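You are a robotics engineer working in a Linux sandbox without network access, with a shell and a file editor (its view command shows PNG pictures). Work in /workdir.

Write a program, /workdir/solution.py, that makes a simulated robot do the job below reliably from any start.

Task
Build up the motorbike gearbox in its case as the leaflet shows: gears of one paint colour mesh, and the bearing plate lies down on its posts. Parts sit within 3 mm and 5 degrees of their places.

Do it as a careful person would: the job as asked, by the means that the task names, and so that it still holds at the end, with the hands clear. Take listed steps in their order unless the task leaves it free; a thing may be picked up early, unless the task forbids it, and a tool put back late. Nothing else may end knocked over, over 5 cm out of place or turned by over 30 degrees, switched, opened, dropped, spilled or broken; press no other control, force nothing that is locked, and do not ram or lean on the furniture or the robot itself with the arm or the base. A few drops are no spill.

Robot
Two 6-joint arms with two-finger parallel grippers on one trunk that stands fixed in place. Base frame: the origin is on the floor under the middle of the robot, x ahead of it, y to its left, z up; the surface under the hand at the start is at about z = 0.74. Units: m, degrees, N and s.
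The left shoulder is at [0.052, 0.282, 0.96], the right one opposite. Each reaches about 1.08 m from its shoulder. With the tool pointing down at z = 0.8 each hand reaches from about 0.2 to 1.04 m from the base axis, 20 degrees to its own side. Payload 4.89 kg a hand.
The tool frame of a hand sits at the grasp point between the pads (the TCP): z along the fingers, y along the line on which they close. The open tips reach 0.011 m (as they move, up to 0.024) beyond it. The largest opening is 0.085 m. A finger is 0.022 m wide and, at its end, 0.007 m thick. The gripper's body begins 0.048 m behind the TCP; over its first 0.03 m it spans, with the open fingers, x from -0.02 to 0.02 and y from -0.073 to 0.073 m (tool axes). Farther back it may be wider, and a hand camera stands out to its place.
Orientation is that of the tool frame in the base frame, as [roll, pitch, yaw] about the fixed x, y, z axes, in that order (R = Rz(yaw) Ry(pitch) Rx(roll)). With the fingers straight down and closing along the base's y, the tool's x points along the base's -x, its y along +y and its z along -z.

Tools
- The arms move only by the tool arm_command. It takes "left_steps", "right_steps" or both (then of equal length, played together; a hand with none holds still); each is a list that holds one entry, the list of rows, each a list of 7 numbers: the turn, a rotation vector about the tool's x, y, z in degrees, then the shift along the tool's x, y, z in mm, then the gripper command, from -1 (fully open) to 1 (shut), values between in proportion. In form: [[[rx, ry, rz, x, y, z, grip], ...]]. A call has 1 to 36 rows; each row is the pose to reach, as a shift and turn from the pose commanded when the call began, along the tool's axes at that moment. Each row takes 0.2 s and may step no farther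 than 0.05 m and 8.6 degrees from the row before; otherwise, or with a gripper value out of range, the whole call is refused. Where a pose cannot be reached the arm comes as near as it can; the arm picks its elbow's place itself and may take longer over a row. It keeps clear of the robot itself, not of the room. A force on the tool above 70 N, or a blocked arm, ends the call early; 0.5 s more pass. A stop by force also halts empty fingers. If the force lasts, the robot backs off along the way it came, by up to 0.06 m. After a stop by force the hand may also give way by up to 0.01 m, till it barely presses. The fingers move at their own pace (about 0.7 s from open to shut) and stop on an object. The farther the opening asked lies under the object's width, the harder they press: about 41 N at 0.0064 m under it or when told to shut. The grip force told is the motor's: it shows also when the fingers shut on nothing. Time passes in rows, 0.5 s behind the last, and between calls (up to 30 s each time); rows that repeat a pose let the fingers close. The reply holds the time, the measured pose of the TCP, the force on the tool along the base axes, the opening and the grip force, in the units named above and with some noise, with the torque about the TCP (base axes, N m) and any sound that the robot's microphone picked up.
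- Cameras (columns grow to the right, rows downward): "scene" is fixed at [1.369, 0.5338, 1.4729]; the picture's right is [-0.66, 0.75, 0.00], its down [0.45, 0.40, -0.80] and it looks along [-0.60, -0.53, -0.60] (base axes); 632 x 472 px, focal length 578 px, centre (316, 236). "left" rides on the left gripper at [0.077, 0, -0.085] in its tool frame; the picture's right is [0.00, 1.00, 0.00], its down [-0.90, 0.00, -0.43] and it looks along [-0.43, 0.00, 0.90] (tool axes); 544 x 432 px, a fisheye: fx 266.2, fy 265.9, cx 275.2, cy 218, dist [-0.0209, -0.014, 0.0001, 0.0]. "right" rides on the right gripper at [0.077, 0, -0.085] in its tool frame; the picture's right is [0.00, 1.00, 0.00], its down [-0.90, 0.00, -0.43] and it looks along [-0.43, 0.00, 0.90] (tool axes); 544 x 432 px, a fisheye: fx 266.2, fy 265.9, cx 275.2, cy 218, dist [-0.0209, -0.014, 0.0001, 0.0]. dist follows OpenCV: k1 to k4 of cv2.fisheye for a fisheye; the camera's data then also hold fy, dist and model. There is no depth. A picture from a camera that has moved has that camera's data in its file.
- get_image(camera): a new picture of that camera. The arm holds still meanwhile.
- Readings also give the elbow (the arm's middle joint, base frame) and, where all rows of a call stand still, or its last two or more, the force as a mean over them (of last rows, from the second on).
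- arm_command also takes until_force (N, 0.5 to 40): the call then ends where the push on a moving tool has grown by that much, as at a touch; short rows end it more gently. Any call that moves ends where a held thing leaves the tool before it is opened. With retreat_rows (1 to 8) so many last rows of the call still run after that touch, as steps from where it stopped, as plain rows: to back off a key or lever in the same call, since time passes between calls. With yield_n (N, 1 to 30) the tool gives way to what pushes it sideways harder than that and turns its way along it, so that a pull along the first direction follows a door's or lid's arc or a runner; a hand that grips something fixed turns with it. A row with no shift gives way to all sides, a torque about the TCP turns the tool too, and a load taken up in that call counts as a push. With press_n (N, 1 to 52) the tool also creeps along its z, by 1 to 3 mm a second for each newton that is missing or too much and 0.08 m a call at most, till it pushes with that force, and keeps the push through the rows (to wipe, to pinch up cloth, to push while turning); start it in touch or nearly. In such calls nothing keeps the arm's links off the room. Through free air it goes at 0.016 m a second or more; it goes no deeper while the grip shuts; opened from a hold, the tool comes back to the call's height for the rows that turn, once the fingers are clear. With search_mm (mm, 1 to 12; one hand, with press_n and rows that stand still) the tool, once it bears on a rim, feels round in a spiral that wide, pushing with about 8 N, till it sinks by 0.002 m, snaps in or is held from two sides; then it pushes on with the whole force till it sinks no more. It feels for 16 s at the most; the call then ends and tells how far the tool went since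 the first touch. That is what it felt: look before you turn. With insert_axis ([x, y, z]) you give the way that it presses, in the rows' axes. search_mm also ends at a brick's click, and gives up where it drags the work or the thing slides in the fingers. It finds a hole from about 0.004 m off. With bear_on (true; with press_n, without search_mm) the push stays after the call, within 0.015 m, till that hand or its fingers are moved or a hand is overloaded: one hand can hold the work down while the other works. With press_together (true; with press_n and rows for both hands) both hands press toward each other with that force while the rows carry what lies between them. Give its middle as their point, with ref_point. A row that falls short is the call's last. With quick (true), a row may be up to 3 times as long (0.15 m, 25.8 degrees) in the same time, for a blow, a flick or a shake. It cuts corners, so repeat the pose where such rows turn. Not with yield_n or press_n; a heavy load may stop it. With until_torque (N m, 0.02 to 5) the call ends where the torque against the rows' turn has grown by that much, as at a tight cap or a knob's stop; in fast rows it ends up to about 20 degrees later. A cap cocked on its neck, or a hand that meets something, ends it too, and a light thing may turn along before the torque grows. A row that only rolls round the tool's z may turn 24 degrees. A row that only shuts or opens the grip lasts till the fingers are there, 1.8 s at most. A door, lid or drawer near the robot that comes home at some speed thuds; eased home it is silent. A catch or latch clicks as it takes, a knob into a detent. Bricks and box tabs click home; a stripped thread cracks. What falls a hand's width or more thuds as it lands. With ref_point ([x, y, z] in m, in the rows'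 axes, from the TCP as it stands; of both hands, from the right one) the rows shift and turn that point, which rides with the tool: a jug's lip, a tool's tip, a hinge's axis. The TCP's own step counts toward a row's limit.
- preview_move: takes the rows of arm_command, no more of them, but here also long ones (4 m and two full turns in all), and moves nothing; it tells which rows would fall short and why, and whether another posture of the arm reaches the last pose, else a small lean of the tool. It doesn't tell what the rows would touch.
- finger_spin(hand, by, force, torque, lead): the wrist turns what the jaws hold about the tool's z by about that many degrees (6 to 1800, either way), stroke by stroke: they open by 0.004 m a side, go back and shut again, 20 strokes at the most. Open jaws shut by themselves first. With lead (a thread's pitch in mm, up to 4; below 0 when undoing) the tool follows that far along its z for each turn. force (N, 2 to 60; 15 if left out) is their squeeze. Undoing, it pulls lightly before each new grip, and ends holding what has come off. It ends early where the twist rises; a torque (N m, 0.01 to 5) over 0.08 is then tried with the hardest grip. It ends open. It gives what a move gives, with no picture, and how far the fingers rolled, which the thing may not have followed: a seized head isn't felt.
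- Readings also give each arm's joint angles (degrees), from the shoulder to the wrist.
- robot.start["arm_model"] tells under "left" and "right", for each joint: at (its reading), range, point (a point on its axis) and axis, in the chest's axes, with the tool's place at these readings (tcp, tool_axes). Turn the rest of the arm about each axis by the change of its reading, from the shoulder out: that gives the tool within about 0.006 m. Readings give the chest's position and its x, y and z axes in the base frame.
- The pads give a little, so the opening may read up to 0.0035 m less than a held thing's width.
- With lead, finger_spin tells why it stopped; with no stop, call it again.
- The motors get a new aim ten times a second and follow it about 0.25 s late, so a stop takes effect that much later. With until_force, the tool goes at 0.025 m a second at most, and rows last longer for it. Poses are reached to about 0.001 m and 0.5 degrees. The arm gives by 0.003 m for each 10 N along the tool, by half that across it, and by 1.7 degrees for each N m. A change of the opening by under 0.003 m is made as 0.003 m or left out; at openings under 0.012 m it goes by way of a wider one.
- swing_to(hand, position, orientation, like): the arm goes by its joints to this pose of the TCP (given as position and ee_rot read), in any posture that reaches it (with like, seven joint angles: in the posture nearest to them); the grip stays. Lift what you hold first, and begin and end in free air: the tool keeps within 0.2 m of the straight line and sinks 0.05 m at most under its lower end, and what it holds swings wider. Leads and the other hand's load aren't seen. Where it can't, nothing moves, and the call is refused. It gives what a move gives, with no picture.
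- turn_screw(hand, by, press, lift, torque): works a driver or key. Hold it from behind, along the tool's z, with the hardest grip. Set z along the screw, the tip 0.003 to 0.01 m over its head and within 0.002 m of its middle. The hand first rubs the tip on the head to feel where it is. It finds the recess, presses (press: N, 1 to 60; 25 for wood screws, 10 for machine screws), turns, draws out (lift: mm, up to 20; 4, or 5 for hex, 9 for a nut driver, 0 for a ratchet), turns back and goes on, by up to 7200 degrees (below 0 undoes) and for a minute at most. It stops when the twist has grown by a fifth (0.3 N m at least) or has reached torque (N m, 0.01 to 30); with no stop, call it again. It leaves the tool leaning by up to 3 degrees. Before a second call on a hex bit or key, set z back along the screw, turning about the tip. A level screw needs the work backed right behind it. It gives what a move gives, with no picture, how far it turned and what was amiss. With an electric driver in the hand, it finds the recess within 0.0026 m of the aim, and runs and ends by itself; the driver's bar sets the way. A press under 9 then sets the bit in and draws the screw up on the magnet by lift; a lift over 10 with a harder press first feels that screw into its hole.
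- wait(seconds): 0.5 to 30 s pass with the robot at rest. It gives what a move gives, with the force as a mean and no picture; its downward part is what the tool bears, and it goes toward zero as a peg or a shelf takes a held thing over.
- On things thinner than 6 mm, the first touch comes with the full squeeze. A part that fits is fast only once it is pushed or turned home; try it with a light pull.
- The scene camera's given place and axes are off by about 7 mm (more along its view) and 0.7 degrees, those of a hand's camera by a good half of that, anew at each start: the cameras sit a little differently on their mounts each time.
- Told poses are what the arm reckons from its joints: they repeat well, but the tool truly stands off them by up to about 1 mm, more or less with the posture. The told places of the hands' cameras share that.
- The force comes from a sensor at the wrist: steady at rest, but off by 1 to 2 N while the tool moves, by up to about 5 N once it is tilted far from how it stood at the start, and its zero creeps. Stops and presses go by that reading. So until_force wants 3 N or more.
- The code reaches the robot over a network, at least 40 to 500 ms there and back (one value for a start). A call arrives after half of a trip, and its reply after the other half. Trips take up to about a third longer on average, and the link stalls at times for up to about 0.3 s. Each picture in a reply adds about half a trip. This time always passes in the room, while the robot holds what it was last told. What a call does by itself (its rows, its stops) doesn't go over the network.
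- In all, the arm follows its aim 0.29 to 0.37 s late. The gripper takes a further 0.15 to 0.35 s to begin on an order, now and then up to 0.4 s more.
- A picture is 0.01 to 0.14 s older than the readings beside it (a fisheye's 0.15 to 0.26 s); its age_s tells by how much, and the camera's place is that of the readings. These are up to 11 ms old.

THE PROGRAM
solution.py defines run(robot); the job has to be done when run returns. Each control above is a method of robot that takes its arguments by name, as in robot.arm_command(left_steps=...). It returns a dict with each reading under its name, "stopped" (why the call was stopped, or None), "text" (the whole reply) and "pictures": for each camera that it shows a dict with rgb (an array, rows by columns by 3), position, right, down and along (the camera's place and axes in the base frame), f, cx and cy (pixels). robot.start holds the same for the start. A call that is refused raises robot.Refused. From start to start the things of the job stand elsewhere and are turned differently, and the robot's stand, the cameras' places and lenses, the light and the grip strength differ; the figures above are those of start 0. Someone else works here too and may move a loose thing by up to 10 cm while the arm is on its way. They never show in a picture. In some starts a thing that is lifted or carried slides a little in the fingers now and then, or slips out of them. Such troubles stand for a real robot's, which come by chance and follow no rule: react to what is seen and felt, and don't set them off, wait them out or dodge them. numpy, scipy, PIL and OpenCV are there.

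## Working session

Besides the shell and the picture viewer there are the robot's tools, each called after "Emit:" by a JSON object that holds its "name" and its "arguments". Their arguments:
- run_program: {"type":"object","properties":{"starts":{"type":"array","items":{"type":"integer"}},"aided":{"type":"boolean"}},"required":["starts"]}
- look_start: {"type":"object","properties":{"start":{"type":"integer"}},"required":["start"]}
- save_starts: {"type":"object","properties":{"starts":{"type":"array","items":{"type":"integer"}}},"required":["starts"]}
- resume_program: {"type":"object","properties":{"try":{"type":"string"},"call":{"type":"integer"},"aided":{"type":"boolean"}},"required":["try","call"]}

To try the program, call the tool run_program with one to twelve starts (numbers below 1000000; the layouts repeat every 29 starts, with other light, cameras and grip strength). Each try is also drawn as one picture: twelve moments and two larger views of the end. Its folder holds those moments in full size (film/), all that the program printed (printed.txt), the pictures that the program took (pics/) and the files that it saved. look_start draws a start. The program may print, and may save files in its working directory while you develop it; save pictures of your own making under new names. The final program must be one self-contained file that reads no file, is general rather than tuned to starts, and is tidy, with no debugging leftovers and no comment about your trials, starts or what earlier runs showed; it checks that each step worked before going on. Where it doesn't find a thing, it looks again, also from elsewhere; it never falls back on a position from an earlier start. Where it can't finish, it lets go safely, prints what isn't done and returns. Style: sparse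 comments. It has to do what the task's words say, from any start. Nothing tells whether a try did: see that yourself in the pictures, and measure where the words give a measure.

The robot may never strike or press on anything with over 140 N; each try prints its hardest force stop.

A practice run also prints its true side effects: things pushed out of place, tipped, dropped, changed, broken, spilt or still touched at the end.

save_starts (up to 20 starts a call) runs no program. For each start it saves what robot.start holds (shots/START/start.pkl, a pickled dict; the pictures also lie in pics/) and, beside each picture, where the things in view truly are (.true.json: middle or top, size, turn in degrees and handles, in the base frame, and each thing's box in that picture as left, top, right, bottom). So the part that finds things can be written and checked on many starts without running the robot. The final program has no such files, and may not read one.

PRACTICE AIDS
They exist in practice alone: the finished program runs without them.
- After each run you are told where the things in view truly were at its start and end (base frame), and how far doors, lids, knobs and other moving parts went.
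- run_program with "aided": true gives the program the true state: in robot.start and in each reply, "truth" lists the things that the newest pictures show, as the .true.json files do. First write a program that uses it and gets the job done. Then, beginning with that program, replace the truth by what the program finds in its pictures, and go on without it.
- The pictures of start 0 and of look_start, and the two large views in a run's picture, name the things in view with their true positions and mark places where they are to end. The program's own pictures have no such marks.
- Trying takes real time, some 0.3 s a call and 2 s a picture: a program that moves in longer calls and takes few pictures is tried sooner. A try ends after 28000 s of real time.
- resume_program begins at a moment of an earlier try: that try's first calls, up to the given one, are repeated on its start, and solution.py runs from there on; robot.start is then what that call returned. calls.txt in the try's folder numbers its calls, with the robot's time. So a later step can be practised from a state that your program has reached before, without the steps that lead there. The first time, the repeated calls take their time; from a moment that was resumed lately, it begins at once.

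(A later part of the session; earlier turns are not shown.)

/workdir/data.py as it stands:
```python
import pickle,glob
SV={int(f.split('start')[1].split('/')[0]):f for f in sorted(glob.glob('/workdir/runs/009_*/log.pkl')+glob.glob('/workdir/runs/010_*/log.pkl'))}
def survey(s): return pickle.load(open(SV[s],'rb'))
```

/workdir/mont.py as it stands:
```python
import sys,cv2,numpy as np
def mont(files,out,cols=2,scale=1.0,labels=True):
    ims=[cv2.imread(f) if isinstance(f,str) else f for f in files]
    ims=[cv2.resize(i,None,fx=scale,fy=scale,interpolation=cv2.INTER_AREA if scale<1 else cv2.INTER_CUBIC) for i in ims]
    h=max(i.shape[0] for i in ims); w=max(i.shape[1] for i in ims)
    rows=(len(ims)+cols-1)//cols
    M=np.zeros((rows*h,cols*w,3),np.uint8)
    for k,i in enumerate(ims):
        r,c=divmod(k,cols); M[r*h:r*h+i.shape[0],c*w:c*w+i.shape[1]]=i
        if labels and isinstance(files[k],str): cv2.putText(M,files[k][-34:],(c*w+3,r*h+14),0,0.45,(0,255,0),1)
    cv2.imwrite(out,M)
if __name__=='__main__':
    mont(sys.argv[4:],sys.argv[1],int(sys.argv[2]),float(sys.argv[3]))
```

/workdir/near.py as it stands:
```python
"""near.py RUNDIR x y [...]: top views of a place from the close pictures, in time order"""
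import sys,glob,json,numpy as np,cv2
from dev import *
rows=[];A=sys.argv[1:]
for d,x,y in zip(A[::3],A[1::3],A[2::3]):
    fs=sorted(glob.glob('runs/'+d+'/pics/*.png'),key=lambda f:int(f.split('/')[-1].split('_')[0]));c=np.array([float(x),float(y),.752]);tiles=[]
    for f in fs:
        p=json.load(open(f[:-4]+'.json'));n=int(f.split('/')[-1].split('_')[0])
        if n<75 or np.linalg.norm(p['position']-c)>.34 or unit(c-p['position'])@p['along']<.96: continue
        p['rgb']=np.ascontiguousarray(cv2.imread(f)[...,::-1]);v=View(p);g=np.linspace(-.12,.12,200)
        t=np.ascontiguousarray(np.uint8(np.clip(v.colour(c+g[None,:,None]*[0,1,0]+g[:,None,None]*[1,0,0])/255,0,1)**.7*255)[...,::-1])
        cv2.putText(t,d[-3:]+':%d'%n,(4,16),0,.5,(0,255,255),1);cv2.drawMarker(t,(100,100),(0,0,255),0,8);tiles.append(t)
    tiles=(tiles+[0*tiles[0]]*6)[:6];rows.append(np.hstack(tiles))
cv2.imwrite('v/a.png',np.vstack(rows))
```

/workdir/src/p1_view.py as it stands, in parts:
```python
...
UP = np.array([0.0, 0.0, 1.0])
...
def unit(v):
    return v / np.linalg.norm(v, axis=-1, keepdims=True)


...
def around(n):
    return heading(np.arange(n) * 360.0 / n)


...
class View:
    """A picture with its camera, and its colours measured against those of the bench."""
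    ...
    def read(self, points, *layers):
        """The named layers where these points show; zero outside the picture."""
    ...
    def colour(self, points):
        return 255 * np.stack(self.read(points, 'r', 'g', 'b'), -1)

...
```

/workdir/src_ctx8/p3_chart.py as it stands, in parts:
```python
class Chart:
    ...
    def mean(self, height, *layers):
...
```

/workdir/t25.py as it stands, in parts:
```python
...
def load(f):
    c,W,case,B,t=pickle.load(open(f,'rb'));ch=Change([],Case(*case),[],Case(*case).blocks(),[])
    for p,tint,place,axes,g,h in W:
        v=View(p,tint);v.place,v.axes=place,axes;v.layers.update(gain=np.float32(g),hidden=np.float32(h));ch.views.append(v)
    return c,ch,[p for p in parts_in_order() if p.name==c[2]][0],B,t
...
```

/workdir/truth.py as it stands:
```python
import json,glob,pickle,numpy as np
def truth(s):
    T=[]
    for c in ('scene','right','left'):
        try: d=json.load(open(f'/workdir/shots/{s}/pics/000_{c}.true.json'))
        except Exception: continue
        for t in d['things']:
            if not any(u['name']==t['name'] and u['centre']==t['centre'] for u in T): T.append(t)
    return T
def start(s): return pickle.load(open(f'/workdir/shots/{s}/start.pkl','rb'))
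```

View /workdir/v/a.png

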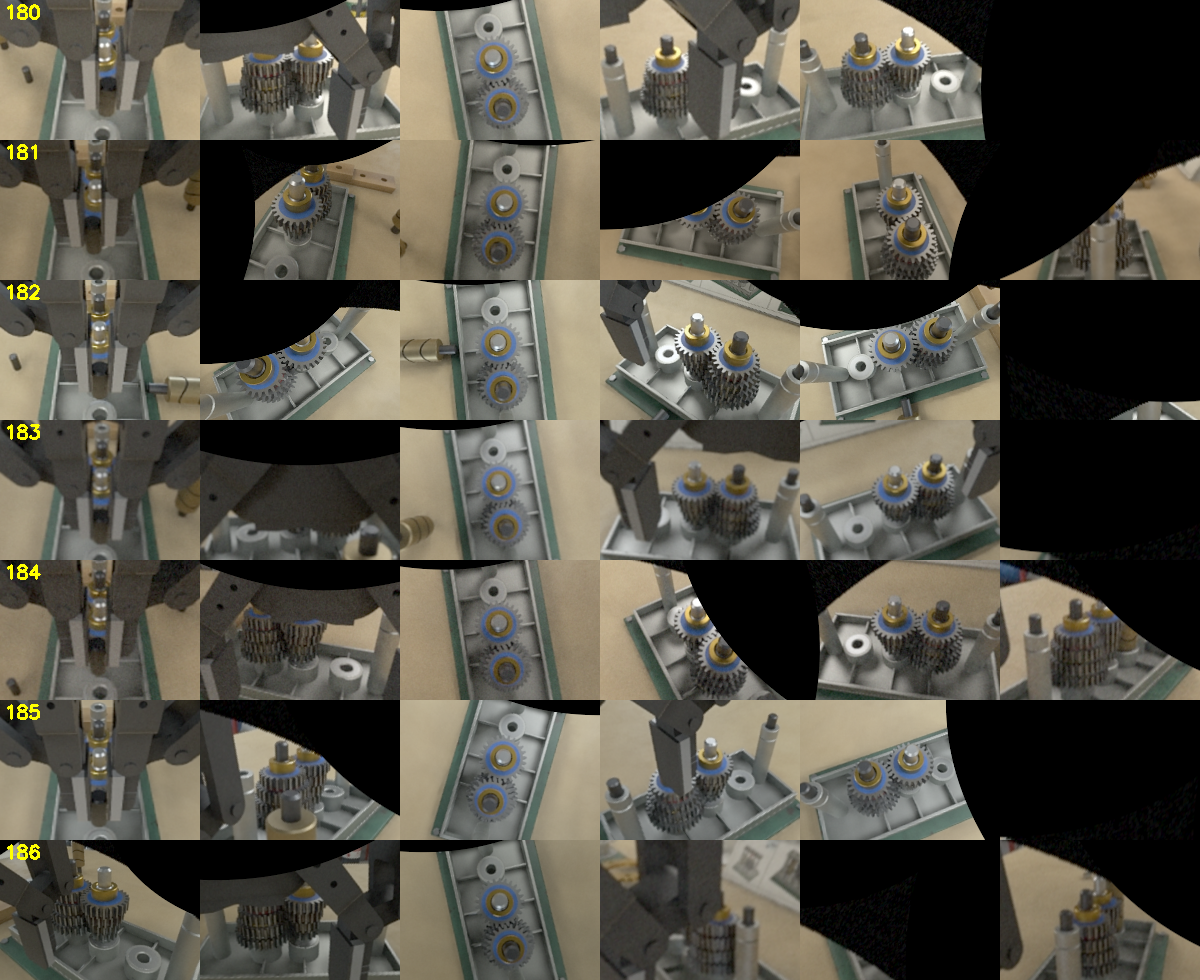

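```bash
cd /workdir && rm -f v/a.png; python near.py 044_start174 .545 -.251 044_start178 .528 .192 045_start182 .359 .089 && python - <<'EOF'
import sys,glob,json,numpy as np,cv2
sys.path.insert(0,'.')
from dev import *
fs=sorted(glob.glob('runs/045_start184/pics/*.png'),key=lambda f:int(f.split('/')[-1].split('_')[0]));c=np.array([.732,-.162,.785]);tiles=[]
for f in fs:
    n=int(f.split('/')[-1].split('_')[0])
    if n<170: continue
    p=json.load(open(f[:-4]+'.json'));p['rgb']=np.ascontiguousarray(cv2.imread(f)[...,::-1]);v=View(p)
    if v.read(c+around(8)*.02,'grey').mean()<8: continue
    z=unit(c-v.place);x=unit(np.cross(z,UP));y=np.cross(z,x);g=np.linspace(-.06,.06,200)
    t=np.ascontiguousarray(np.uint8(np.clip(v.colour(c+g[None,:,None]*x+g[:,None,None]*y)/255,0,1)**.6*255)[...,::-1]);cv2.putText(t,'184:%d'%n,(4,16),0,.5,(0,255,255),1);tiles.append(t)
cv2.imwrite('v/a.png',np.vstack([cv2.imread('v/a.png'),np.hstack(tiles[:6]),np.hstack(tiles[6:12])]))
EOF
```

```text
(no output)
```

View /workdir/v/a.png

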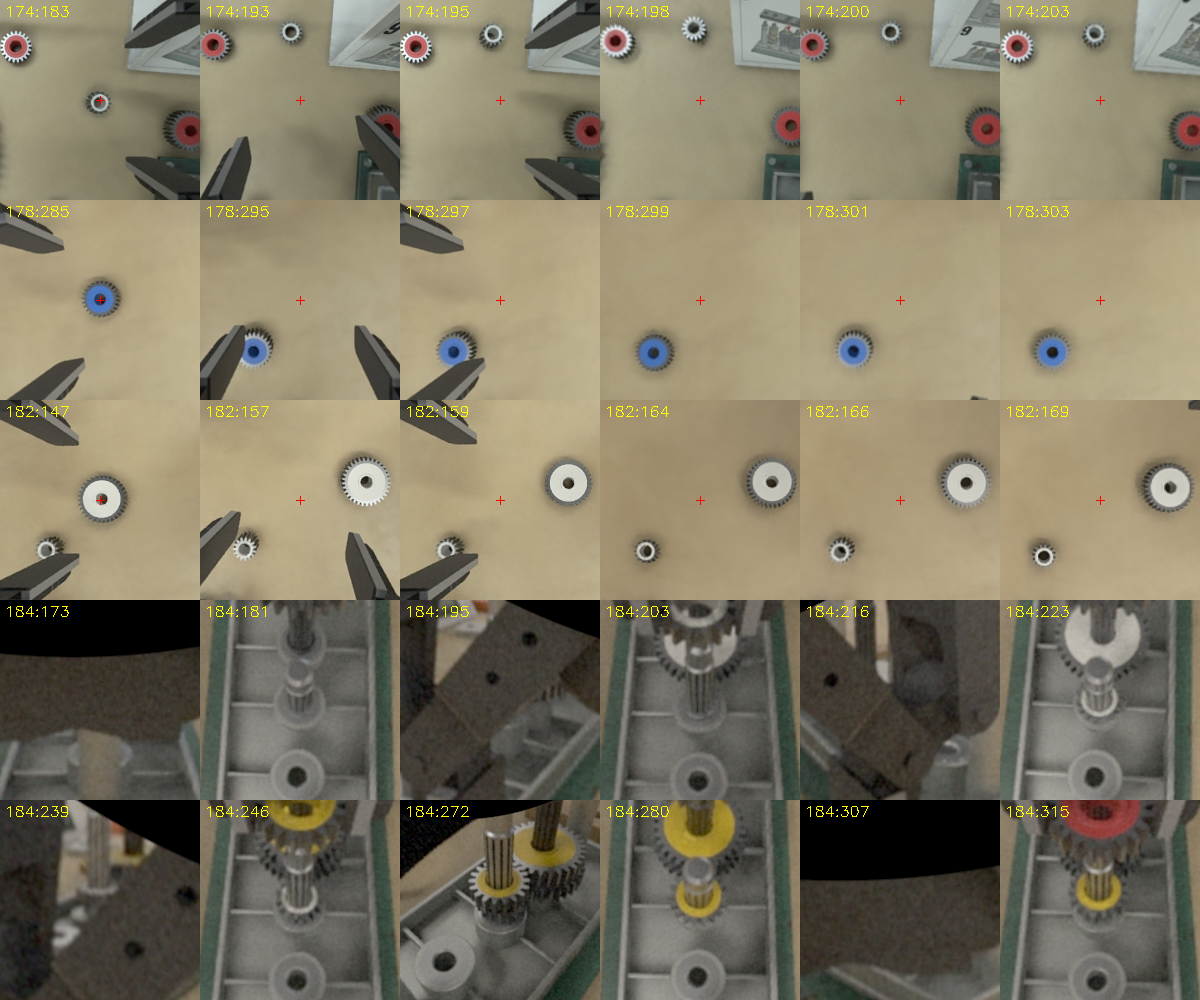

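Emit:
{"name": "run_program", "arguments": {"starts": [187,5009,77777,123456,400002,654321,999983], "aided": false}}

```text
start 187: the program ran to its end; ended at 860 s after 424 calls; force stops 0; side effects: none; picture: runs/046_start187/film.png
truly, at the start (base frame, m): input shaft middle [0.868, -0.216, 0.795], turned -95.0 degrees; output shaft middle [0.813, -0.212, 0.795], turned -95.0 degrees; selector drum middle [0.83, -0.293, 0.789], turned -102.0 degrees; first input gear middle [0.532, 0.089, 0.746], turned -60.0 degrees; first output gear middle [0.852, 0.12, 0.746], turned 69.0 degrees; second input gear middle [0.652, 0.23, 0.746], turned 178.0 degrees; second output gear middle [0.738, 0.21, 0.746], turned -116.0 degrees; third input gear middle [0.641, 0.125, 0.746], turned -166.0 degrees; third output gear middle [0.63, -0.069, 0.746], turned 80.0 degrees; fourth input gear middle [0.895, -0.049, 0.746], turned 31.0 degrees; fourth output gear middle [0.545, 0.175, 0.746], turned -52.0 degrees; thrust collar middle [0.622, 0.019, 0.745], turned 143.0 degrees; case dowel middle [0.637, 0.068, 0.753], turned -44.0 degrees; thrust collar middle [0.585, 0.101, 0.745], turned -18.0 degrees; case dowel middle [0.706, -0.099, 0.759], turned -40.0 degrees; bearing plate middle [0.521, -0.112, 0.745], turned 102.0 degrees
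truly, at the end (base frame, m): input shaft middle [0.762, -0.017, 0.801], turned 21.0 degrees; output shaft middle [0.766, -0.058, 0.801], turned -99.0 degrees; selector drum middle [0.756, 0.029, 0.801], turned -106.0 degrees; first output gear middle [0.766, -0.058, 0.783], turned -17.0 degrees; second input gear middle [0.762, -0.017, 0.794], turned 174.0 degrees; second output gear middle [0.766, -0.058, 0.795], turned -121.0 degrees; third input gear middle [0.762, -0.017, 0.806], turned -159.0 degrees; third output gear middle [0.766, -0.058, 0.806], turned 78.0 degrees; fourth input gear middle [0.762, -0.017, 0.818], turned -53.0 degrees; fourth output gear middle [0.766, -0.058, 0.818], turned -57.0 degrees; thrust collar middle [0.762, -0.017, 0.829], turned 138.0 degrees; case dowel middle [0.772, -0.107, 0.837], turned -47.0 degrees; thrust collar middle [0.766, -0.058, 0.829], turned -21.0 degrees; case dowel middle [0.753, 0.06, 0.837], turned -136.0 degrees; bearing plate middle [0.763, -0.024, 0.841], turned -84.0 degrees; distance sleeve middle [0.575, 0.581, 0.745], turned -84.0 degrees
The gearbox is built up.

start 5009: the program ran to its end; ended at 1068 s after 527 calls; force stops 0; side effects: none; picture: runs/046_start5009/film.png
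truly, at the start (base frame, m): input shaft middle [0.746, 0.018, 0.795], turned 86.0 degrees; output shaft middle [0.801, 0.014, 0.795], turned 86.0 degrees; selector drum middle [0.932, -0.155, 0.789], turned -60.0 degrees; first input gear middle [0.912, -0.276, 0.746], turned -90.0 degrees; first output gear middle [0.731, -0.389, 0.746], turned 65.0 degrees; second input gear middle [0.924, -0.42, 0.746], turned 29.0 degrees; second output gear middle [0.591, -0.446, 0.746], turned 54.0 degrees; third input gear middle [0.634, -0.178, 0.746], turned 162.0 degrees; third output gear middle [1.012, -0.33, 0.746], turned 54.0 degrees; fourth input gear middle [0.681, -0.253, 0.746], turned 26.0 degrees; fourth output gear middle [0.878, -0.346, 0.746], turned 170.0 degrees; thrust collar middle [0.766, -0.319, 0.745], turned -119.0 degrees; case dowel middle [0.907, 0.117, 0.753], turned -62.0 degrees; thrust collar middle [0.712, -0.098, 0.745], turned -11.0 degrees; case dowel middle [1.05, -0.03, 0.753], turned -4.0 degrees; bearing plate middle [0.782, 0.205, 0.745], turned 179.0 degrees
truly, at the end (base frame, m): selector drum middle [0.791, -0.204, 0.801], turned 28.0 degrees; first input gear middle [0.793, -0.158, 0.783], turned -92.0 degrees; first output gear middle [0.794, -0.117, 0.783], turned 62.0 degrees; second input gear middle [0.793, -0.157, 0.794], turned 27.0 degrees; second output gear middle [0.794, -0.117, 0.795], turned 142.0 degrees; third input gear middle [0.792, -0.157, 0.806], turned 110.0 degrees; third output gear middle [0.795, -0.117, 0.806], turned 147.0 degrees; fourth input gear middle [0.793, -0.158, 0.818], turned 62.0 degrees; fourth output gear middle [0.794, -0.117, 0.818], turned 167.0 degrees; case dowel middle [0.796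, -0.068, 0.837], turned -76.0 degrees; bearing plate middle [0.793, -0.151, 0.841], turned 88.0 degrees; hub leaflet middle [0.482, -0.726, 0.873], turned 88.0 degrees; blue mailer left front ear middle [0.463, 0.61, 0.741], turned to -0.0 degrees (shut 90.0, open 0.0); blue mailer front wall middle [0.458, 0.495, 0.741], turned to 0.0 degrees (shut 90.0, open 0.0); blue mailer left outer wall middle [0.548, 0.615, 0.741], turned to -0.0 degrees (shut 90.0, open 0.0); blue mailer middle [0.543, 0.492, 0.741], turned -92.0 degrees
truly, parts that move: blue mailer left front ear turns from 90 (shut) to 0 (open) degrees: -0 at the start, -0 to -0 on the way, -0 at the end; blue mailer front wall turns from 90 (shut) to 0 (open) degrees: 0 at the start, 0 to 0 on the way, 0 at the end; blue mailer left outer wall turns from 90 (shut) to 0 (open) degrees: -0 at the start, -0 to -0 on the way, -0 at the end
The gearbox is built up.

start 77777: the program ran to its end; ended at 1601 s after 747 calls; force stops 0; side effects: none; picture: runs/046_start77777/film.png
truly, at the start (base frame, m): input shaft middle [0.638, 0.163, 0.795], turned 82.0 degrees; output shaft middle [0.693, 0.155, 0.795], turned 82.0 degrees; selector drum middle [0.835, -0.07, 0.755], turned 86.0 degrees; first input gear middle [0.938, -0.177, 0.746], turned -42.0 degrees; first output gear middle [0.861, -0.179, 0.746], turned 5.0 degrees; second input gear middle [0.775, -0.342, 0.746], turned -111.0 degrees; second output gear middle [0.597, -0.099, 0.746], turned 40.0 degrees; third input gear middle [0.601, -0.003, 0.746], turned 171.0 degrees; third output gear middle [0.705, -0.217, 0.746], turned 71.0 degrees; fourth input gear middle [0.597, -0.213, 0.746], turned 99.0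 degrees; fourth output gear middle [0.778, -0.254, 0.746], turned 152.0 degrees; thrust collar middle [0.663, -0.33, 0.745], turned 50.0 degrees; case dowel middle [0.914, -0.116, 0.753], turned 178.0 degrees; thrust collar middle [0.997, 0.069, 0.745], turned -56.0 degrees; case dowel middle [0.571, 0.088, 0.753], turned 142.0 degrees; bearing plate middle [0.843, 0.297, 0.745], turned 143.0 degrees
truly, at the end (base frame, m): 
Trying again: the blue output gear slipped out of the fingers.
Trying again: the thrust collar slipped out of the fingers.
Trying again: the fingers did not get the thrust collar.
Trying again: the fingers did not get the thrust collar.
Trying again: the fingers did not get the thrust collar.
Trying again: the fingers did not get the thrust collar.
Stopped: the thrust collar was not found.
Not fitted: thrust collar, thrust collar, case dowel, case dowel, selector drum, bearing plate.

start 123456: the program ran to its end; ended at 1010 s after 446 calls; force stops 0; side effects: gb third output on the floor; picture: runs/046_start123456/film.png
truly, at the start (base frame, m): input shaft middle [0.639, 0.077, 0.795], turned 87.0 degrees; output shaft middle [0.694, 0.074, 0.795], turned 87.0 degrees; selector drum middle [0.865, -0.112, 0.789], turned -57.0 degrees; first input gear middle [0.896, -0.011, 0.746], turned 55.0 degrees; first output gear middle [0.796, -0.335, 0.746], turned 13.0 degrees; second input gear middle [0.94, -0.357, 0.746], turned -129.0 degrees; second output gear middle [0.566, -0.236, 0.746], turned -12.0 degrees; third input gear middle [0.67, -0.331, 0.746], turned -74.0 degrees; third output gear middle [0.618, -0.146, 0.746], turned -94.0 degrees; fourth input gear middle [0.462, -0.336, 0.746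], turned 78.0 degrees; fourth output gear middle [0.867, -0.248, 0.746], turned 88.0 degrees; thrust collar middle [0.742, -0.222, 0.745], turned 113.0 degrees; case dowel middle [0.641, -0.064, 0.753], turned -49.0 degrees; thrust collar middle [1.02, 0.09, 0.745], turned -19.0 degrees; case dowel middle [0.955, -0.258, 0.753], turned 122.0 degrees; bearing plate middle [0.793, 0.205, 0.745], turned -137.0 degrees
truly, at the end (base frame, m): input shaft middle [0.743, -0.1, 0.801], turned 9.0 degrees; output shaft middle [0.747, -0.059, 0.801], turned 90.0 degrees; selector drum middle [0.865, -0.112, 0.789], turned -57.0 degrees; first input gear middle [0.742, -0.099, 0.783], turned 113.0 degrees; first output gear middle [0.747, -0.059, 0.783], turned 16.0 degrees; second input gear middle [0.743, -0.1, 0.795], turned -50.0 degrees; second output gear middle [0.747, -0.059, 0.795], turned 26.0 degrees; third input gear middle [0.67, -0.331, 0.746], turned -74.0 degrees; fourth input gear middle [0.462, -0.336, 0.746], turned 78.0 degrees; fourth output gear middle [0.867, -0.248, 0.746], turned 88.0 degrees; thrust collar middle [0.742, -0.222, 0.745], turned 113.0 degrees; case dowel middle [0.641, -0.064, 0.753], turned -49.0 degrees; thrust collar middle [1.02, 0.09, 0.745], turned -19.0 degrees; case dowel middle [0.955, -0.258, 0.753], turned 122.0 degrees; bearing plate middle [0.793, 0.205, 0.745], turned -137.0 degrees; hub leaflet middle [0.389, -0.642, 0.873], turned 83.0 degrees
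Feeling for it: the red output gear slipped out of the fingers over its place.
Trying again: the red output gear is not home: the fingers felt -5 mm.
Stopped: the red output gear was not found.
Not fitted: red output gear, red input gear, blue input gear, blue output gear, thrust collar, thrust collar, case dowel, case dowel, selector drum, bearing plate.

start 400002: the program ran to its end; ended at 1300 s after 563 calls; force stops 0; side effects: none; picture: runs/046_start400002/film.png
truly, at the start (base frame, m): input shaft middle [0.718, 0.231, 0.795], turned 83.0 degrees; output shaft middle [0.773, 0.224, 0.795], turned 83.0 degrees; selector drum middle [0.623, 0.227, 0.789], turned 144.0 degrees; first input gear middle [0.605, 0.006, 0.746], turned -39.0 degrees; first output gear middle [0.676, -0.123, 0.746], turned 168.0 degrees; second input gear middle [0.918, 0.019, 0.746], turned -72.0 degrees; second output gear middle [0.771, -0.213, 0.746], turned 161.0 degrees; third input gear middle [0.596, -0.251, 0.746], turned -116.0 degrees; third output gear middle [0.994, -0.022, 0.746], turned 101.0 degrees; fourth input gear middle [0.889, -0.082, 0.746], turned -110.0 degrees; fourth output gear middle [1.017, -0.168, 0.746], turned -166.0 degrees; thrust collar middle [0.973, 0.191, 0.745], turned -96.0 degrees; case dowel middle [0.708, -0.038, 0.759], turned -110.0 degrees; thrust collar middle [0.792, -0.09, 0.745], turned -54.0 degrees; case dowel middle [0.713, 0.113, 0.759], turned 63.0 degrees; bearing plate middle [0.927, 0.349, 0.745], turned 172.0 degrees
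truly, at the end (base frame, m): output shaft middle [0.772, 0.086, 0.801], turned 83.0 degrees; selector drum middle [0.773, -0.001, 0.801], turned 145.0 degrees; first input gear middle [0.772, 0.045, 0.783], turned -150.0 degrees; first output gear middle [0.772, 0.086, 0.783], turned 168.0 degrees; second input gear middle [0.772, 0.045, 0.794], turned 31.0 degrees; second output gear middle [0.773, 0.086, 0.795], turned -136.0 degrees; third input gear middle [0.773, 0.045, 0.806], turned -26.0 degrees; third output gear middle [0.772, 0.086, 0.806], turned 169.0 degrees; fourth input gear middle [0.772, 0.045, 0.818], turned -17.0 degrees; fourth output gear middle [0.773, 0.086, 0.818], turned -95.0 degrees; case dowel middle [0.772, 0.135, 0.837], turned 151.0 degrees; bearing plate middle [0.772, 0.051, 0.841], turned 90.0 degrees; hub leaflet middle [0.487, -0.537, 0.873], turned 90.0 degrees; blue mailer right front ear middle [0.412, 0.568, 0.741], turned to -0.0 degrees (shut 90.0, open 0.0); blue mailer right outer wall middle [0.496, 0.561, 0.741], turned to -0.0 degrees (shut 90.0, open 0.0); blue mailer right wall top middle [0.496, 0.529, 0.741], turned to 0.0 degrees (shut 90.0, open 0.0)
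truly, parts that move: blue mailer right front ear turns from 90 (shut) to 0 (open) degrees: -0 at the start, -0 to -0 on the way, -0 at the end; blue mailer right outer wall turns from 90 (shut) to 0 (open) degrees: -0 at the start, -0 to -0 on the way, -0 at the end; blue mailer right wall top turns from 90 (shut) to 0 (open) degrees: 0 at the start, 0 to 0 on the way, 0 at the end
Trying again: the fingers did not get the yellow input gear.
The gearbox is built up.

start 654321: the program ran to its end; ended at 1733 s after 741 calls; force stops 13, the hardest at 111 N; side effects: gb case is still touched; picture: runs/046_start654321/film.png
truly, at the start (base frame, m): input shaft middle [0.648, 0.216, 0.795], turned 92.0 degrees; output shaft middle [0.703, 0.218, 0.795], turned 92.0 degrees; selector drum middle [0.842, -0.074, 0.789], turned -150.0 degrees; first input gear middle [0.551, -0.178, 0.746], turned 63.0 degrees; first output gear middle [0.589, 0.05, 0.746], turned 1.0 degrees; second input gear middle [1.011, -0.172, 0.746], turned 135.0 degrees; second output gear middle [0.661, -0.093, 0.746], turned 164.0 degrees; third input gear middle [0.575, -0.051, 0.746], turned -39.0 degrees; third output gear middle [0.861, -0.176, 0.746], turned 0.0 degrees; fourth input gear middle [0.581, 0.143, 0.746], turned 155.0 degrees; fourth output gear middle [0.746, -0.122, 0.746], turned 76.0 degrees; thrust collar middle [0.646, -0.016, 0.745], turned 30.0 degrees; case dowel middle [0.921, 0.084, 0.753], turned -165.0 degrees; thrust collar middle [0.87, -0.006, 0.745], turned 129.0 degrees; case dowel middle [0.678, 0.425, 0.753], turned -110.0 degrees; bearing plate middle [0.812, 0.307, 0.745], turned 12.0 degrees
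truly, at the end (base frame, m): input shaft middle [0.727, 0.059, 0.801], turned 175.0 degrees; output shaft middle [0.726, 0.1, 0.801], turned -177.0 degrees; selector drum middle [0.842, -0.074, 0.789], turned -150.0 degrees; first input gear middle [0.727, 0.059, 0.783], turned 67.0 degrees; first output gear middle [0.726, 0.101, 0.783], turned 2.0 degrees; second input gear middle [0.727, 0.059, 0.794], turned -146.0 degrees; second output gear middle [0.726, 0.1, 0.795], turned 166.0 degrees; third input gear middle [0.727, 0.059, 0.806], turned -84.0 degrees; third output gear middle [0.726, 0.101, 0.806], turned 0.0 degrees; fourth input gear middle [0.727, 0.059, 0.818], turned 160.0 degrees; fourth output gear middle [0.726, 0.1, 0.818], turned 78.0 degrees; thrust collar middle [0.726, 0.1, 0.829], turned -58.0 degrees; case dowel middle [0.73, -0.018, 0.837], turned -53.0 degrees; thrust collar middle [0.727, 0.059, 0.829], turned 124.0 degrees; case dowel middle [0.678, 0.425, 0.753], turned -110.0 degrees; bearing plate middle [0.812, 0.307, 0.745], turned 12.0 degrees
sured one).
Trying again: the left arm fell short of its aim (stopped in row 4 (left hand): the force on the tool passed its limit at 89 N (the readings are from after the stop); the commanded pose is now the measured one).
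Trying again: the left arm fell short of its aim (stopped in row 4 (left hand): the force on the tool passed its limit at 79 N (the readings are from after the stop); the commanded pose is now the measured one).
Trying again: the left arm fell short of its aim (stopped in row 4 (left hand): the force on the tool passed its limit at 84 N (the readings are from after the stop); the commanded pose is now the measured one).
Trying again: the left arm fell short of its aim (stopped in row 5 (left hand): the force on the tool passed its limit at 107 N (the readings are from after the stop); the commanded pose is now the measured one).
Trying again: the left arm fell short of its aim (stopped in row 4 (left hand): the force on the tool passed its limit at 88 N (the readings are from after the stop); the commanded pose is now the measured one).
Trying again: the left arm fell short of its aim (stopped in row 4 (left hand): the force on the tool passed its limit at 88 N (the readings are from after the stop); the commanded pose is now the measured one).
Trying again: the left arm fell short of its aim (stopped in row 5 (left hand): the force on the tool passed its limit at 87 N (the readings are from after the stop); the commanded pose is now the measured one).
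Trying again: the left arm fell short of its aim (stopped in row 4 (left hand): the force on the tool passed its limit at 89 N (the readings are from after the stop); the commanded pose is now the measured one).
Trying again: the left arm fell short of its aim (stopped in row 5 (left hand): the force on the tool passed its limit at 92 N (the readings are from after the stop); the commanded pose is now the measured one).
Trying again: the left arm fell short of its aim (stopped in row 4 (left hand): the force on the tool passed its limit at 95 N (the readings are from after the stop); the commanded pose is now the measured one).
Stopped: too many tries with the case dowel.
Stopped: the left arm fell short of its aim (out of reach).
Stopped: the left arm fell short of its aim (stopped in row 3 (left hand): the force on the tool passed its limit at 111 N (the readings are from after the stop); the commanded pose is now the measured one).
Not fitted: case dowel, selector drum, bearing plate.

start 999983: the program ran to its end; ended at 1065 s after 528 calls; force stops 0; side effects: none; picture: runs/046_start999983/film.png
truly, at the start (base frame, m): input shaft middle [0.718, 0.231, 0.795], turned 83.0 degrees; output shaft middle [0.773, 0.224, 0.795], turned 83.0 degrees; selector drum middle [0.623, 0.227, 0.789], turned 144.0 degrees; first input gear middle [0.605, 0.006, 0.746], turned -39.0 degrees; first output gear middle [0.676, -0.123, 0.746], turned 168.0 degrees; second input gear middle [0.918, 0.019, 0.746], turned -72.0 degrees; second output gear middle [0.771, -0.213, 0.746], turned 161.0 degrees; third input gear middle [0.596, -0.251, 0.746], turned -116.0 degrees; third output gear middle [0.994, -0.022, 0.746], turned 101.0 degrees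; fourth input gear middle [0.889, -0.082, 0.746], turned -110.0 degrees; fourth output gear middle [1.017, -0.168, 0.746], turned -166.0 degrees; thrust collar middle [0.973, 0.191, 0.745], turned -96.0 degrees; case dowel middle [0.708, -0.038, 0.759], turned -110.0 degrees; thrust collar middle [0.792, -0.09, 0.745], turned -54.0 degrees; case dowel middle [0.713, 0.113, 0.759], turned 63.0 degrees; bearing plate middle [0.927, 0.349, 0.745], turned 172.0 degrees
truly, at the end (base frame, m): input shaft middle [0.772, 0.045, 0.801], turned 173.0 degrees; output shaft middle [0.772, 0.086, 0.801], turned 82.0 degrees; selector drum middle [0.773, -0.001, 0.801], turned 144.0 degrees; first input gear middle [0.772, 0.045, 0.783], turned -149.0 degrees; first output gear middle [0.772, 0.086, 0.783], turned -51.0 degrees; second input gear middle [0.773, 0.045, 0.794], turned 49.0 degrees; second output gear middle [0.773, 0.086, 0.795], turned -129.0 degrees; third input gear middle [0.773, 0.044, 0.806], turned -26.0 degrees; third output gear middle [0.772, 0.086, 0.806], turned 157.0 degrees; fourth input gear middle [0.773, 0.045, 0.818], turned -22.0 degrees; fourth output gear middle [0.772, 0.086, 0.818], turned -96.0 degrees; case dowel middle [0.772, 0.135, 0.837], turned -13.0 degrees; case dowel middle [0.773, -0.033, 0.837], turned 151.0 degrees; bearing plate middle [0.772, 0.051, 0.841], turned 90.0 degrees; hub leaflet middle [0.487, -0.537, 0.873], turned 90.0 degrees; blue mailer right front ear middle [0.412, 0.568, 0.741], turned to -0.0 degrees (shut 90.0, open 0.0)
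truly, parts that move: blue mailer right front ear turns from 90 (shut) to 0 (open) degrees: -0 at the start, -0 to -0 on the way, -0 at the end
The gearbox is built up.
```

```bash
cd /workdir; cut -c1-230 runs/046_start654321/printed.txt | head -14; tail -75 runs/046_start654321/calls.txt | cut -c1-170
```

```text
Trying again: the fingers did not get the case dowel.
Trying again: the fingers did not get the case dowel.
Trying again: the fingers met something on their way to the case dowel.
Trying again: the fingers did not get the case dowel.
Trying again: the left arm fell short of its aim (stopped in row 6 (left hand): the force on the tool passed its limit at 94 N (the readings are from after the stop); the commanded pose is now the measured one).
Trying again: the left arm fell short of its aim (stopped in row 4 (left hand): the force on the tool passed its limit at 89 N (the readings are from after the stop); the commanded pose is now the measured one).
Trying again: the left arm fell short of its aim (stopped in row 4 (left hand): the force on the tool passed its limit at 79 N (the readings are from after the stop); the commanded pose is now the measured one).
Trying again: the left arm fell short of its aim (stopped in row 4 (left hand): the force on the tool passed its limit at 84 N (the readings are from after the stop); the commanded pose is now the measured one).
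Trying again: the left arm fell short of its aim (stopped in row 5 (left hand): the force on the tool passed its limit at 107 N (the readings are from after the stop); the commanded pose is now the measured one).
Trying again: the left arm fell short of its aim (stopped in row 4 (left hand): the force on the tool passed its limit at 88 N (the readings are from after the stop); the commanded pose is now the measured one).
Trying again: the left arm fell short of its aim (stopped in row 4 (left hand): the force on the tool passed its limit at 88 N (the readings are from after the stop); the commanded pose is now the measured one).
Trying again: the left arm fell short of its aim (stopped in row 5 (left hand): the force on the tool passed its limit at 87 N (the readings are from after the stop); the commanded pose is now the measured one).
Trying again: the left arm fell short of its aim (stopped in row 4 (left hand): the force on the tool passed its limit at 89 N (the readings are from after the stop); the commanded pose is now the measured one).
Trying again: the left arm fell short of its aim (stopped in row 5 (left hand): the force on the tool passed its limit at 92 N (the readings are from after the stop); the commanded pose is now the measured one).
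667 1535.3 s arm_command
668 1535.6 s get_image
669 1557.5 s arm_command
670 1563.0 s arm_command
671 1564.4 s arm_command
672 1569.8 s arm_command
673 1571.9 s arm_command
674 1574.6 s arm_command
675 1576.7 s arm_command
676 1578.6 s arm_command
677 1580.4 s arm_command
678 1582.4 s arm_command
679 1587.9 s arm_command
680 1589.9 s arm_command
681 1592.3 s arm_command
682 1592.7 s get_image
683 1595.5 s arm_command
684 1595.9 s get_image
685 1598.5 s arm_command
686 1598.9 s get_image
687 1604.5 s arm_command
688 1605.7 s arm_command
689 1606.1 s get_image
690 1609.3 s arm_command
691 1609.7 s get_image
692 1613.3 s arm_command
693 1613.7 s get_image
694 1616.5 s arm_command
695 1616.9 s get_image
696 1619.7 s arm_command
697 1620.1 s get_image
698 1622.9 s arm_command
699 1623.3 s get_image
700 1628.9 s arm_command
701 1630.3 s arm_command
702 1633.4 s arm_command
703 1633.7 s get_image
704 1636.6 s arm_command
705 1636.9 s get_image
706 1639.6 s arm_command
707 1639.9 s get_image
708 1645.6 s arm_command
709 1646.8 s arm_command
710 1647.2 s get_image
711 1650.4 s arm_command
712 1650.8 s get_image
713 1655.0 s arm_command
714 1655.4 s get_image
715 1658.2 s arm_command
716 1658.6 s get_image
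717 1661.4 s arm_command
718 1661.8 s get_image
719 1664.6 s arm_command
720 1665.0 s get_image
721 1687.1 s arm_command
722 1692.6 s arm_command
723 1694.0 s arm_command
724 1699.3 s arm_command
725 1702.3 s arm_command
726 1704.1 s arm_command
727 1705.5 s arm_command
728 1707.5 s arm_command
729 1709.6 s arm_command
730 1711.7 s arm_command
731 1713.8 s arm_command
732 1715.8 s arm_command
733 1717.7 s arm_command
734 1719.6 s arm_command
735 1721.7 s arm_command
736 1723.6 s arm_command
737 1725.7 s arm_command
738 1728.0 s arm_command
739 1730.1 s arm_command
740 1731.7 s arm_command
741 1733.0 s arm_command
```

View /workdir/runs/046_start654321/film.png

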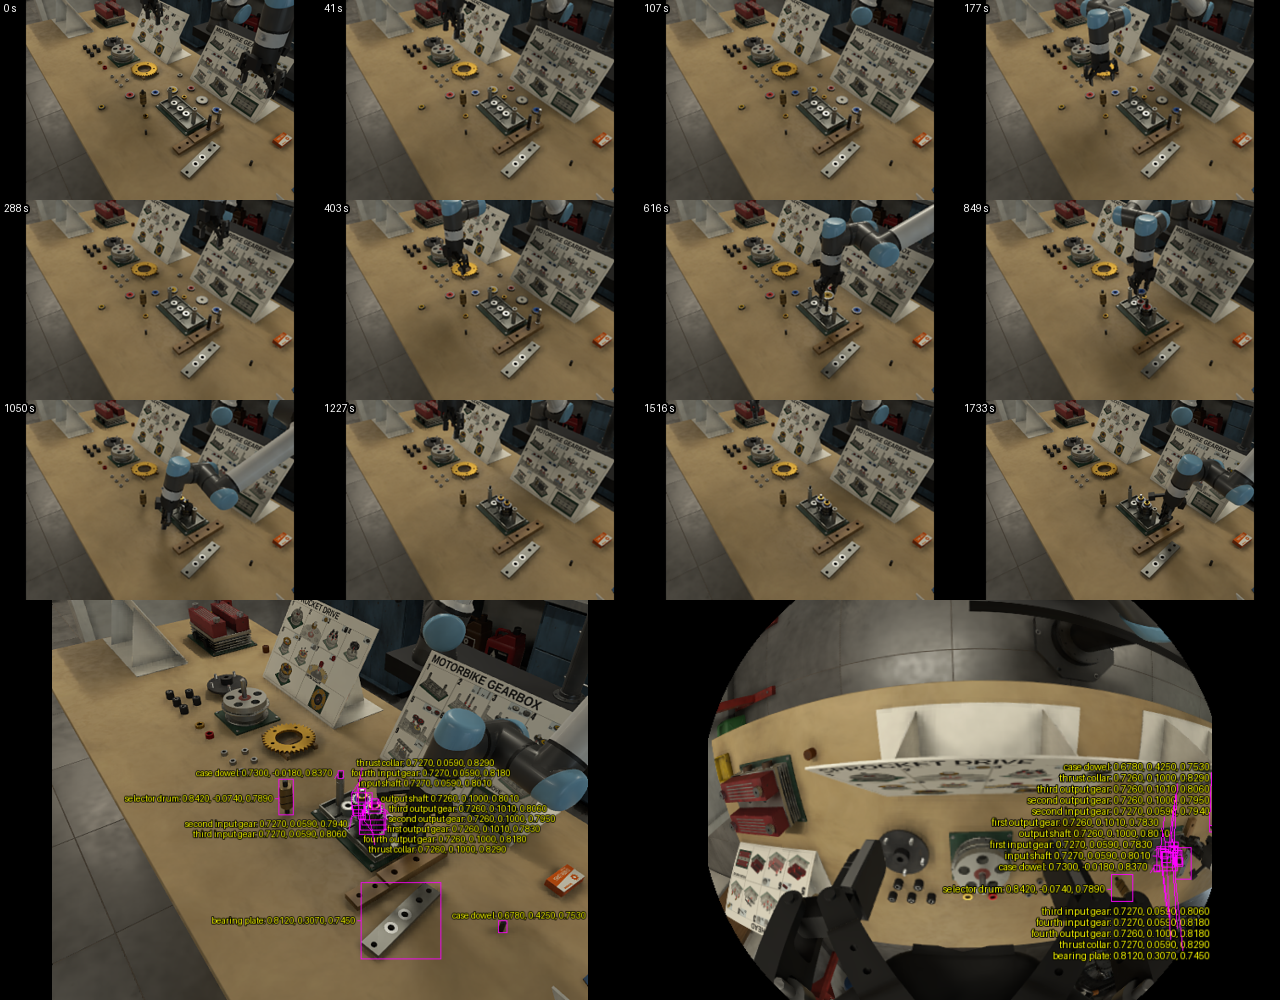

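```bash
cd /workdir && cat dev.py; cat src/x_dbg.py; ls runs/046_start654321/pics/*.png | sed 's/.*\///;s/.png//;s/_left/l/;s/_right/r/' | sort -n | tr '\n' ' '
```

```text
import glob,time,sys
for f in sorted(glob.glob('/workdir/src/p*.py')): exec(compile(open(f).read(),f,'exec'))
from data import *
from truth import *
from mont import mont
np.set_printoptions(precision=3,suppress=True,linewidth=200)
def views(s): return [View(p) for n,p in survey(s) if n!='scene']
def bgr(v): return np.ascontiguousarray(v.picture['rgb'][:,:,::-1])
def orthomap(V,low=(.2,-.95),high=(1.25,.95),step=.002,h=0):
    ch=Chart(V,low,high,step);I=[]
    for v in V:
        v.r,v.g,v.b=np.moveaxis(v.picture['rgb'],-1,0)
    c,b,g,r,be=ch.stack(h,'b','g','r','bench')
    w=c*(be+.02)**3; I=np.stack([(x*w).sum(0)/((w*c).sum(0)+1e-12) for x in(b,g,r)],-1).clip(0,255).astype(np.uint8)
    return I,lambda p:np.int32(np.round((np.asarray(p)[...,:2]-low)/step)[...,::-1])
def handviews(s):
    L=survey(s); return {h:[View(p) for n,p in L if n==h] for h in HANDS}
def scene(s):
    M,c,B=pickle.load(open('/workdir/sv.pkl','rb'))[s];H=handviews(s)
    return [v.remount(M[h]) for h in HANDS for v in H[h]],Case(*c),B
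class Fake:
    def __init__(s): s.start=start(0)
def hands():
    r=Fake();R=dict(r.start);return [Hand(r,n,R) for n in HANDS]
NAME={'first':'white','second':'yellow','third':'red','fourth':'blue'}
def myname(n): w=n.split(); return ' '.join([NAME.get(w[0],w[0])]+w[1:])
def short(n): return ''.join(w[:2] for w in n.split())
def crop(v,p,size,n=200,marks=()):
    u=v.pixel(p);k=size*266/np.linalg.norm(v.place-p)/n
    I=cv2.warpAffine(bgr(v),np.array([[k,0,u[0]-n/2*k],[0,k,u[1]-n/2*k]]),(n,n),flags=cv2.INTER_CUBIC|cv2.WARP_INVERSE_MAP);I=np.uint8(255*(I/255.)**.75)
    for m in marks:
        q=np.round((v.pixel(m)-u)/k+n/2).astype(int)
        if q.min()>=0 and q.max()<n: I[q[1],q[0]]=(0,255,0)
    return I
CAL={int(f.split('start')[1].split('/')[0]):f for f in sorted(glob.glob('/workdir/runs/016_*/log.pkl')+glob.glob('/workdir/cal/*start*/log.pkl'))}
def job(s):
    d=pickle.load(open(CAL[s],'rb'));j=Job(Fake());j.case=Case(*d['case']);j.leaflets=d['leaf'];j.fixed=j.case.blocks()
    V=[]
    for h in j.hands:
        h.case=j.case;h.mount=d['mount'][h.name];P=[p for n,p in d['views'] if n==h.name];W=[View(p) for p in P[:6]];h.tint=np.median([v.tint for v in W],0)
        V+=[v.remount(h.mount) for v in W+[View(p,h.tint) for p in P[6:]]]
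    return j,V
class Run:
    def __init__(s,name):
        s.d=d=pickle.load(open(glob.glob('/workdir/runs/'+name+'/log.pkl')[0],'rb'));s.pics={p[0]:p for p in d['pics']};s.case=Case(*d['cases']['right']);n=int(open(glob.glob('/workdir/runs/'+name+'/dbg.txt')[0]).read().split()[0]);s.n0=sum(p[0]<=n for p in d['pics'])
    def view(s,n):
        _,h,p,t=s.pics[n];v=View(dict(p,rgb=cv2.imdecode(p['rgb'],1)),s.d['tint'][h]).remount(s.d['mount'][h]).mask_leaflets(s.d['leaf']);v.truth=t;v.hand=h;v.n=n;return v
    def before(s,n,k=1): return [s.view(m) for m in [m for m in s.pics if m<=n][-k:]]
    def job(s):
        j=Job(Fake());d=s.d;j.case=s.case;j.leaflets=d['leaf'];j.fixed=j.case.blocks();V=[]
        for h in j.hands:
            h.case=Case(*d['cases'][h.name]);h.mount=d['mount'][h.name];h.tint=d['tint'][h.name]
            P=[d['start']['pictures'][h.name]]+[dict(p[2],rgb=cv2.imdecode(p[2]['rgb'],1)) for p in d['pics'][:s.n0] if p[1]==h.name]
            V+=[View(p,None if k<6 else h.tint).remount(h.mount) for k,p in enumerate(P)]
        return j,V
def layout(n):
    G=sorted(f for f in glob.glob('/workdir/runs/*_start*/dbg.txt') if int(f.split('start')[1].split('/')[0])%29==n)
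    if n in CAL: d=pickle.load(open(CAL[n],'rb'));return Case(*d['case']),pickle.load(open('/workdir/v/stock%d.pkl'%n,'rb'))[0]
    SV=pickle.load(open('/workdir/sv.pkl','rb'))
    if n in SV: return Case(*SV[n][1]),SV[n][2]
    B,C=pickle.load(open('/workdir/lay.pkl','rb'))[n];near=n in (0,2,3,5,6,7,10,11,12,16,18,20,21,22,23,25,27,28)
    c=Case(C[0][0],wrap(C[0][1]-90,180)+(90 if near else -90));b=min(B,key=lambda b:apart(b[0],c.place((0,.2,0))))
    b=np.r_[b[0],b[1]] if apart(b[0],c.place((0,.2,0)))<.12 else np.r_[c.place((0,.2,0))[:2],c.angle-90]
    return c,[b,np.r_[c.place((-.586,.192,0))[:2],c.angle-90],np.r_[c.place((.733,-.017,0))[:2],c.angle+90]]


# ---- debug tail ----
import pickle, time as _t, builtins
np.set_printoptions(precision=1, suppress=True, linewidth=220, legacy='1.25')
_CAP = 1100
_F = open('dbg.txt', 'w'); _A = open('all.txt', 'w'); _S = dict(calls=0, t=0, truth=None, log=[], job=None, t0=_t.time())
def L(*a): builtins.print('%d %.0fs' % (_S['calls'], _S['t']), *a, file=_F, flush=True)
def print(*a): builtins.print('#%d' % _S['calls'], *a); L('!!', *a)
_N = {'first': 'white', 'second': 'yellow', 'third': 'red', 'fourth': 'blue'}
def _true(name, near):
    T = [t for t in _S['truth'] or [] if ' '.join(_N.get(w, w) for w in t['name'].split()) == name]
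    if not T: return '-'
    t = min(T, key=lambda t: np.linalg.norm(t['centre'] - near)); return 'true%s tilt %s yaw %s' % ((t['centre'] - near) * 1e3, t['tilt'], t['yaw'])
def _p(p): return np.r_[p[:3] * 1e3, p[3:]]
class _R:
    def __init__(s, r): s.r, s.start, s.Refused = r, r.start, r.Refused
    def __getattr__(s, n):
        def f(**k):
            if _S['calls'] > _CAP: raise SystemExit('call cap')
            r = getattr(s.r, n)(**k); _S['calls'] += 1; _S['t'] = r.get('time_s', _S['t'])
            if n == 'get_image':
                _S['truth'] = (r.get('truth') or []) + [t for t in _S['truth'] or [] if t['name'] not in [u['name'] for u in r.get('truth') or []]]; p = dict(r['pictures'][k['camera']]); p['rgb'] = cv2.imencode('.png', p['rgb'])[1]
                _S['log'].append((_S['calls'], k['camera'], p, r.get('truth')))
            elif 'press_n' in k or (r['stopped'] and 'as was asked' not in r['stopped']):
                h = 'left' if 'left_steps' in k else 'right'
                L('   ', {a: b for a, b in k.items() if 'steps' not in a}, np.array(r[h + '_position']) * 1e3, r[h + '_contact_force'], r[h + '_finger_gap'], (r['stopped'] or '')[:170], *[l[:200] for l in r['text'].split('\n') if l.startswith(('heard', 'search'))])
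            if n == 'arm_command':
                h = 'left' if 'left_steps' in k else 'right'; w = k[h + '_steps'][0]
                builtins.print(_S['calls'], h[0], len(w), np.array(w[-1]), *[f'{a}={b}' for a, b in k.items() if 'steps' not in a], '->', np.array(r[h + '_position']) * 1e3, r[h + '_ee_rot'], r[h + '_contact_force'], r[h + '_finger_gap'], (r['stopped'] or '')[:110], *[l[:150] for l in r['text'].split('\n') if l.startswith(('heard', 'search', 'sound'))], file=_A, flush=True)
            return r
        return f
def _wrap(cls, name, after):
    f = cls.__dict__[name]
    def g(s, *a, **k):
        r = f(s, *a, **k); after(s, r, *a); return r
    setattr(cls, name, g)
for _c in (Part, Ring, Rod, Plate):
    if 'inspect' in _c.__dict__: _wrap(_c, 'inspect', lambda s, r, *a: L('inspect', s.name, '%.2f' % r[0], r[1] * 1e3, r[2].round(2).tolist(), _true(s.name, r[1])))
    if 'slide' in _c.__dict__: _wrap(_c, 'slide', lambda s, r, v, c, *a: L('  slide', np.asarray(r) * 1e3 if r is not None else r, _true(s.name, c)))
_wrap(Job, 'take', lambda s, r, h, w, p, o: L('  took', h.name, _p(w[0]), 'gap %.1f' % (h.gap * 1e3), 'hold', h.hold.centre * 1e3))
_wrap(Change, 'fit', lambda s, r, p, c: L('  fit', p.name, '%.2f' % r[0], r[1] * 1e3, r[2].round(2).tolist(), _true(p.name, r[1])))
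_wrap(Job, 'lower', lambda s, r, h, p, q: L('  lowered', _p(h.pose - q)))
_wrap(Job, 'press_home', lambda s, r, *a: L('  felt %.1f' % (r * 1e3)))
_wrap(Job, 'set_down', lambda s, r, h, *a: L('  set down', _p(h.pose)))
_wrap(Job, 'take_stock', lambda s, r, *a: L('stock; missing:', [p.name for p in s.parts if p.centre is None], s.case.middle * 1e3, '%.1f' % s.case.angle))
_wrap(Job, '__init__', lambda s, r, *a: _S.update(job=s))
_run = run
def run(robot):
    try: _run(_R(robot))
    finally:
        j = _S['job']; L('end; real %.0f s, cpu %.0f' % (_t.time() - _S['t0'], _t.process_time()))
        pickle.dump(dict(pics=_S['log'], start=robot.start, mount={h.name: h.mount for h in j.hands}, tint={h.name: h.tint for h in j.hands},
                         cases={h.name: h.case and (h.case.middle, h.case.angle) for h in j.hands}, leaf=j.leaflets), open('log.pkl', 'wb'))
000_scene 000l 000r 005l 008l 010l 014l 016l 021r 023r 026r 030r 032r 038l 040l 043l 046l 048l 051l 053l 056l 058l 064r 066r 069r 071r 074r 076r 079r 081r 084r 087r 089r 094l 096l 099l 101l 103l 106l 108l 113r 115r 118r 120r 122r 126r 128r 130r 132r 135r 137r 141l 144l 146l 149l 151l 154l 156l 158l 160l 163l 165l 167l 171l 173l 175l 179l 181l 184r 186r 189r 192r 195r 197r 199r 201r 204r 211r 226l 229l 236l 248l 256l 268l 275l 290l 298l 314r 328r 336r 349r 356r 371r 374r 376r 378r 380r 387r 402r 409r 424r 431r 445r 458r 466r 478r 486r 501l 503l 516l 518l 525l 544r 546r 556r 558r 560r 570r 572r 574r 576r 578r 580r 582r 584r 586r 589r 591r 594r 597r 599r 601r 603r 605r 607r 612l 614l 616l 619l 621l 623l 625l 628l 630l 638l 640l 642l 645l 647l 649l 652l 654l 656l 660r 662r 664r 667r 669r 671r 673r 675r 677r 688l 690l 692l 695l 697l 699l 701l 703l 705l 709r 711r 713r 717r 719r 721r 723r 725r 727r 741l 743l 746l 749l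 751l 753l 755l 757l 759l 763r 765r 767r 770r 772r 774r 776r 778r 780r 
```

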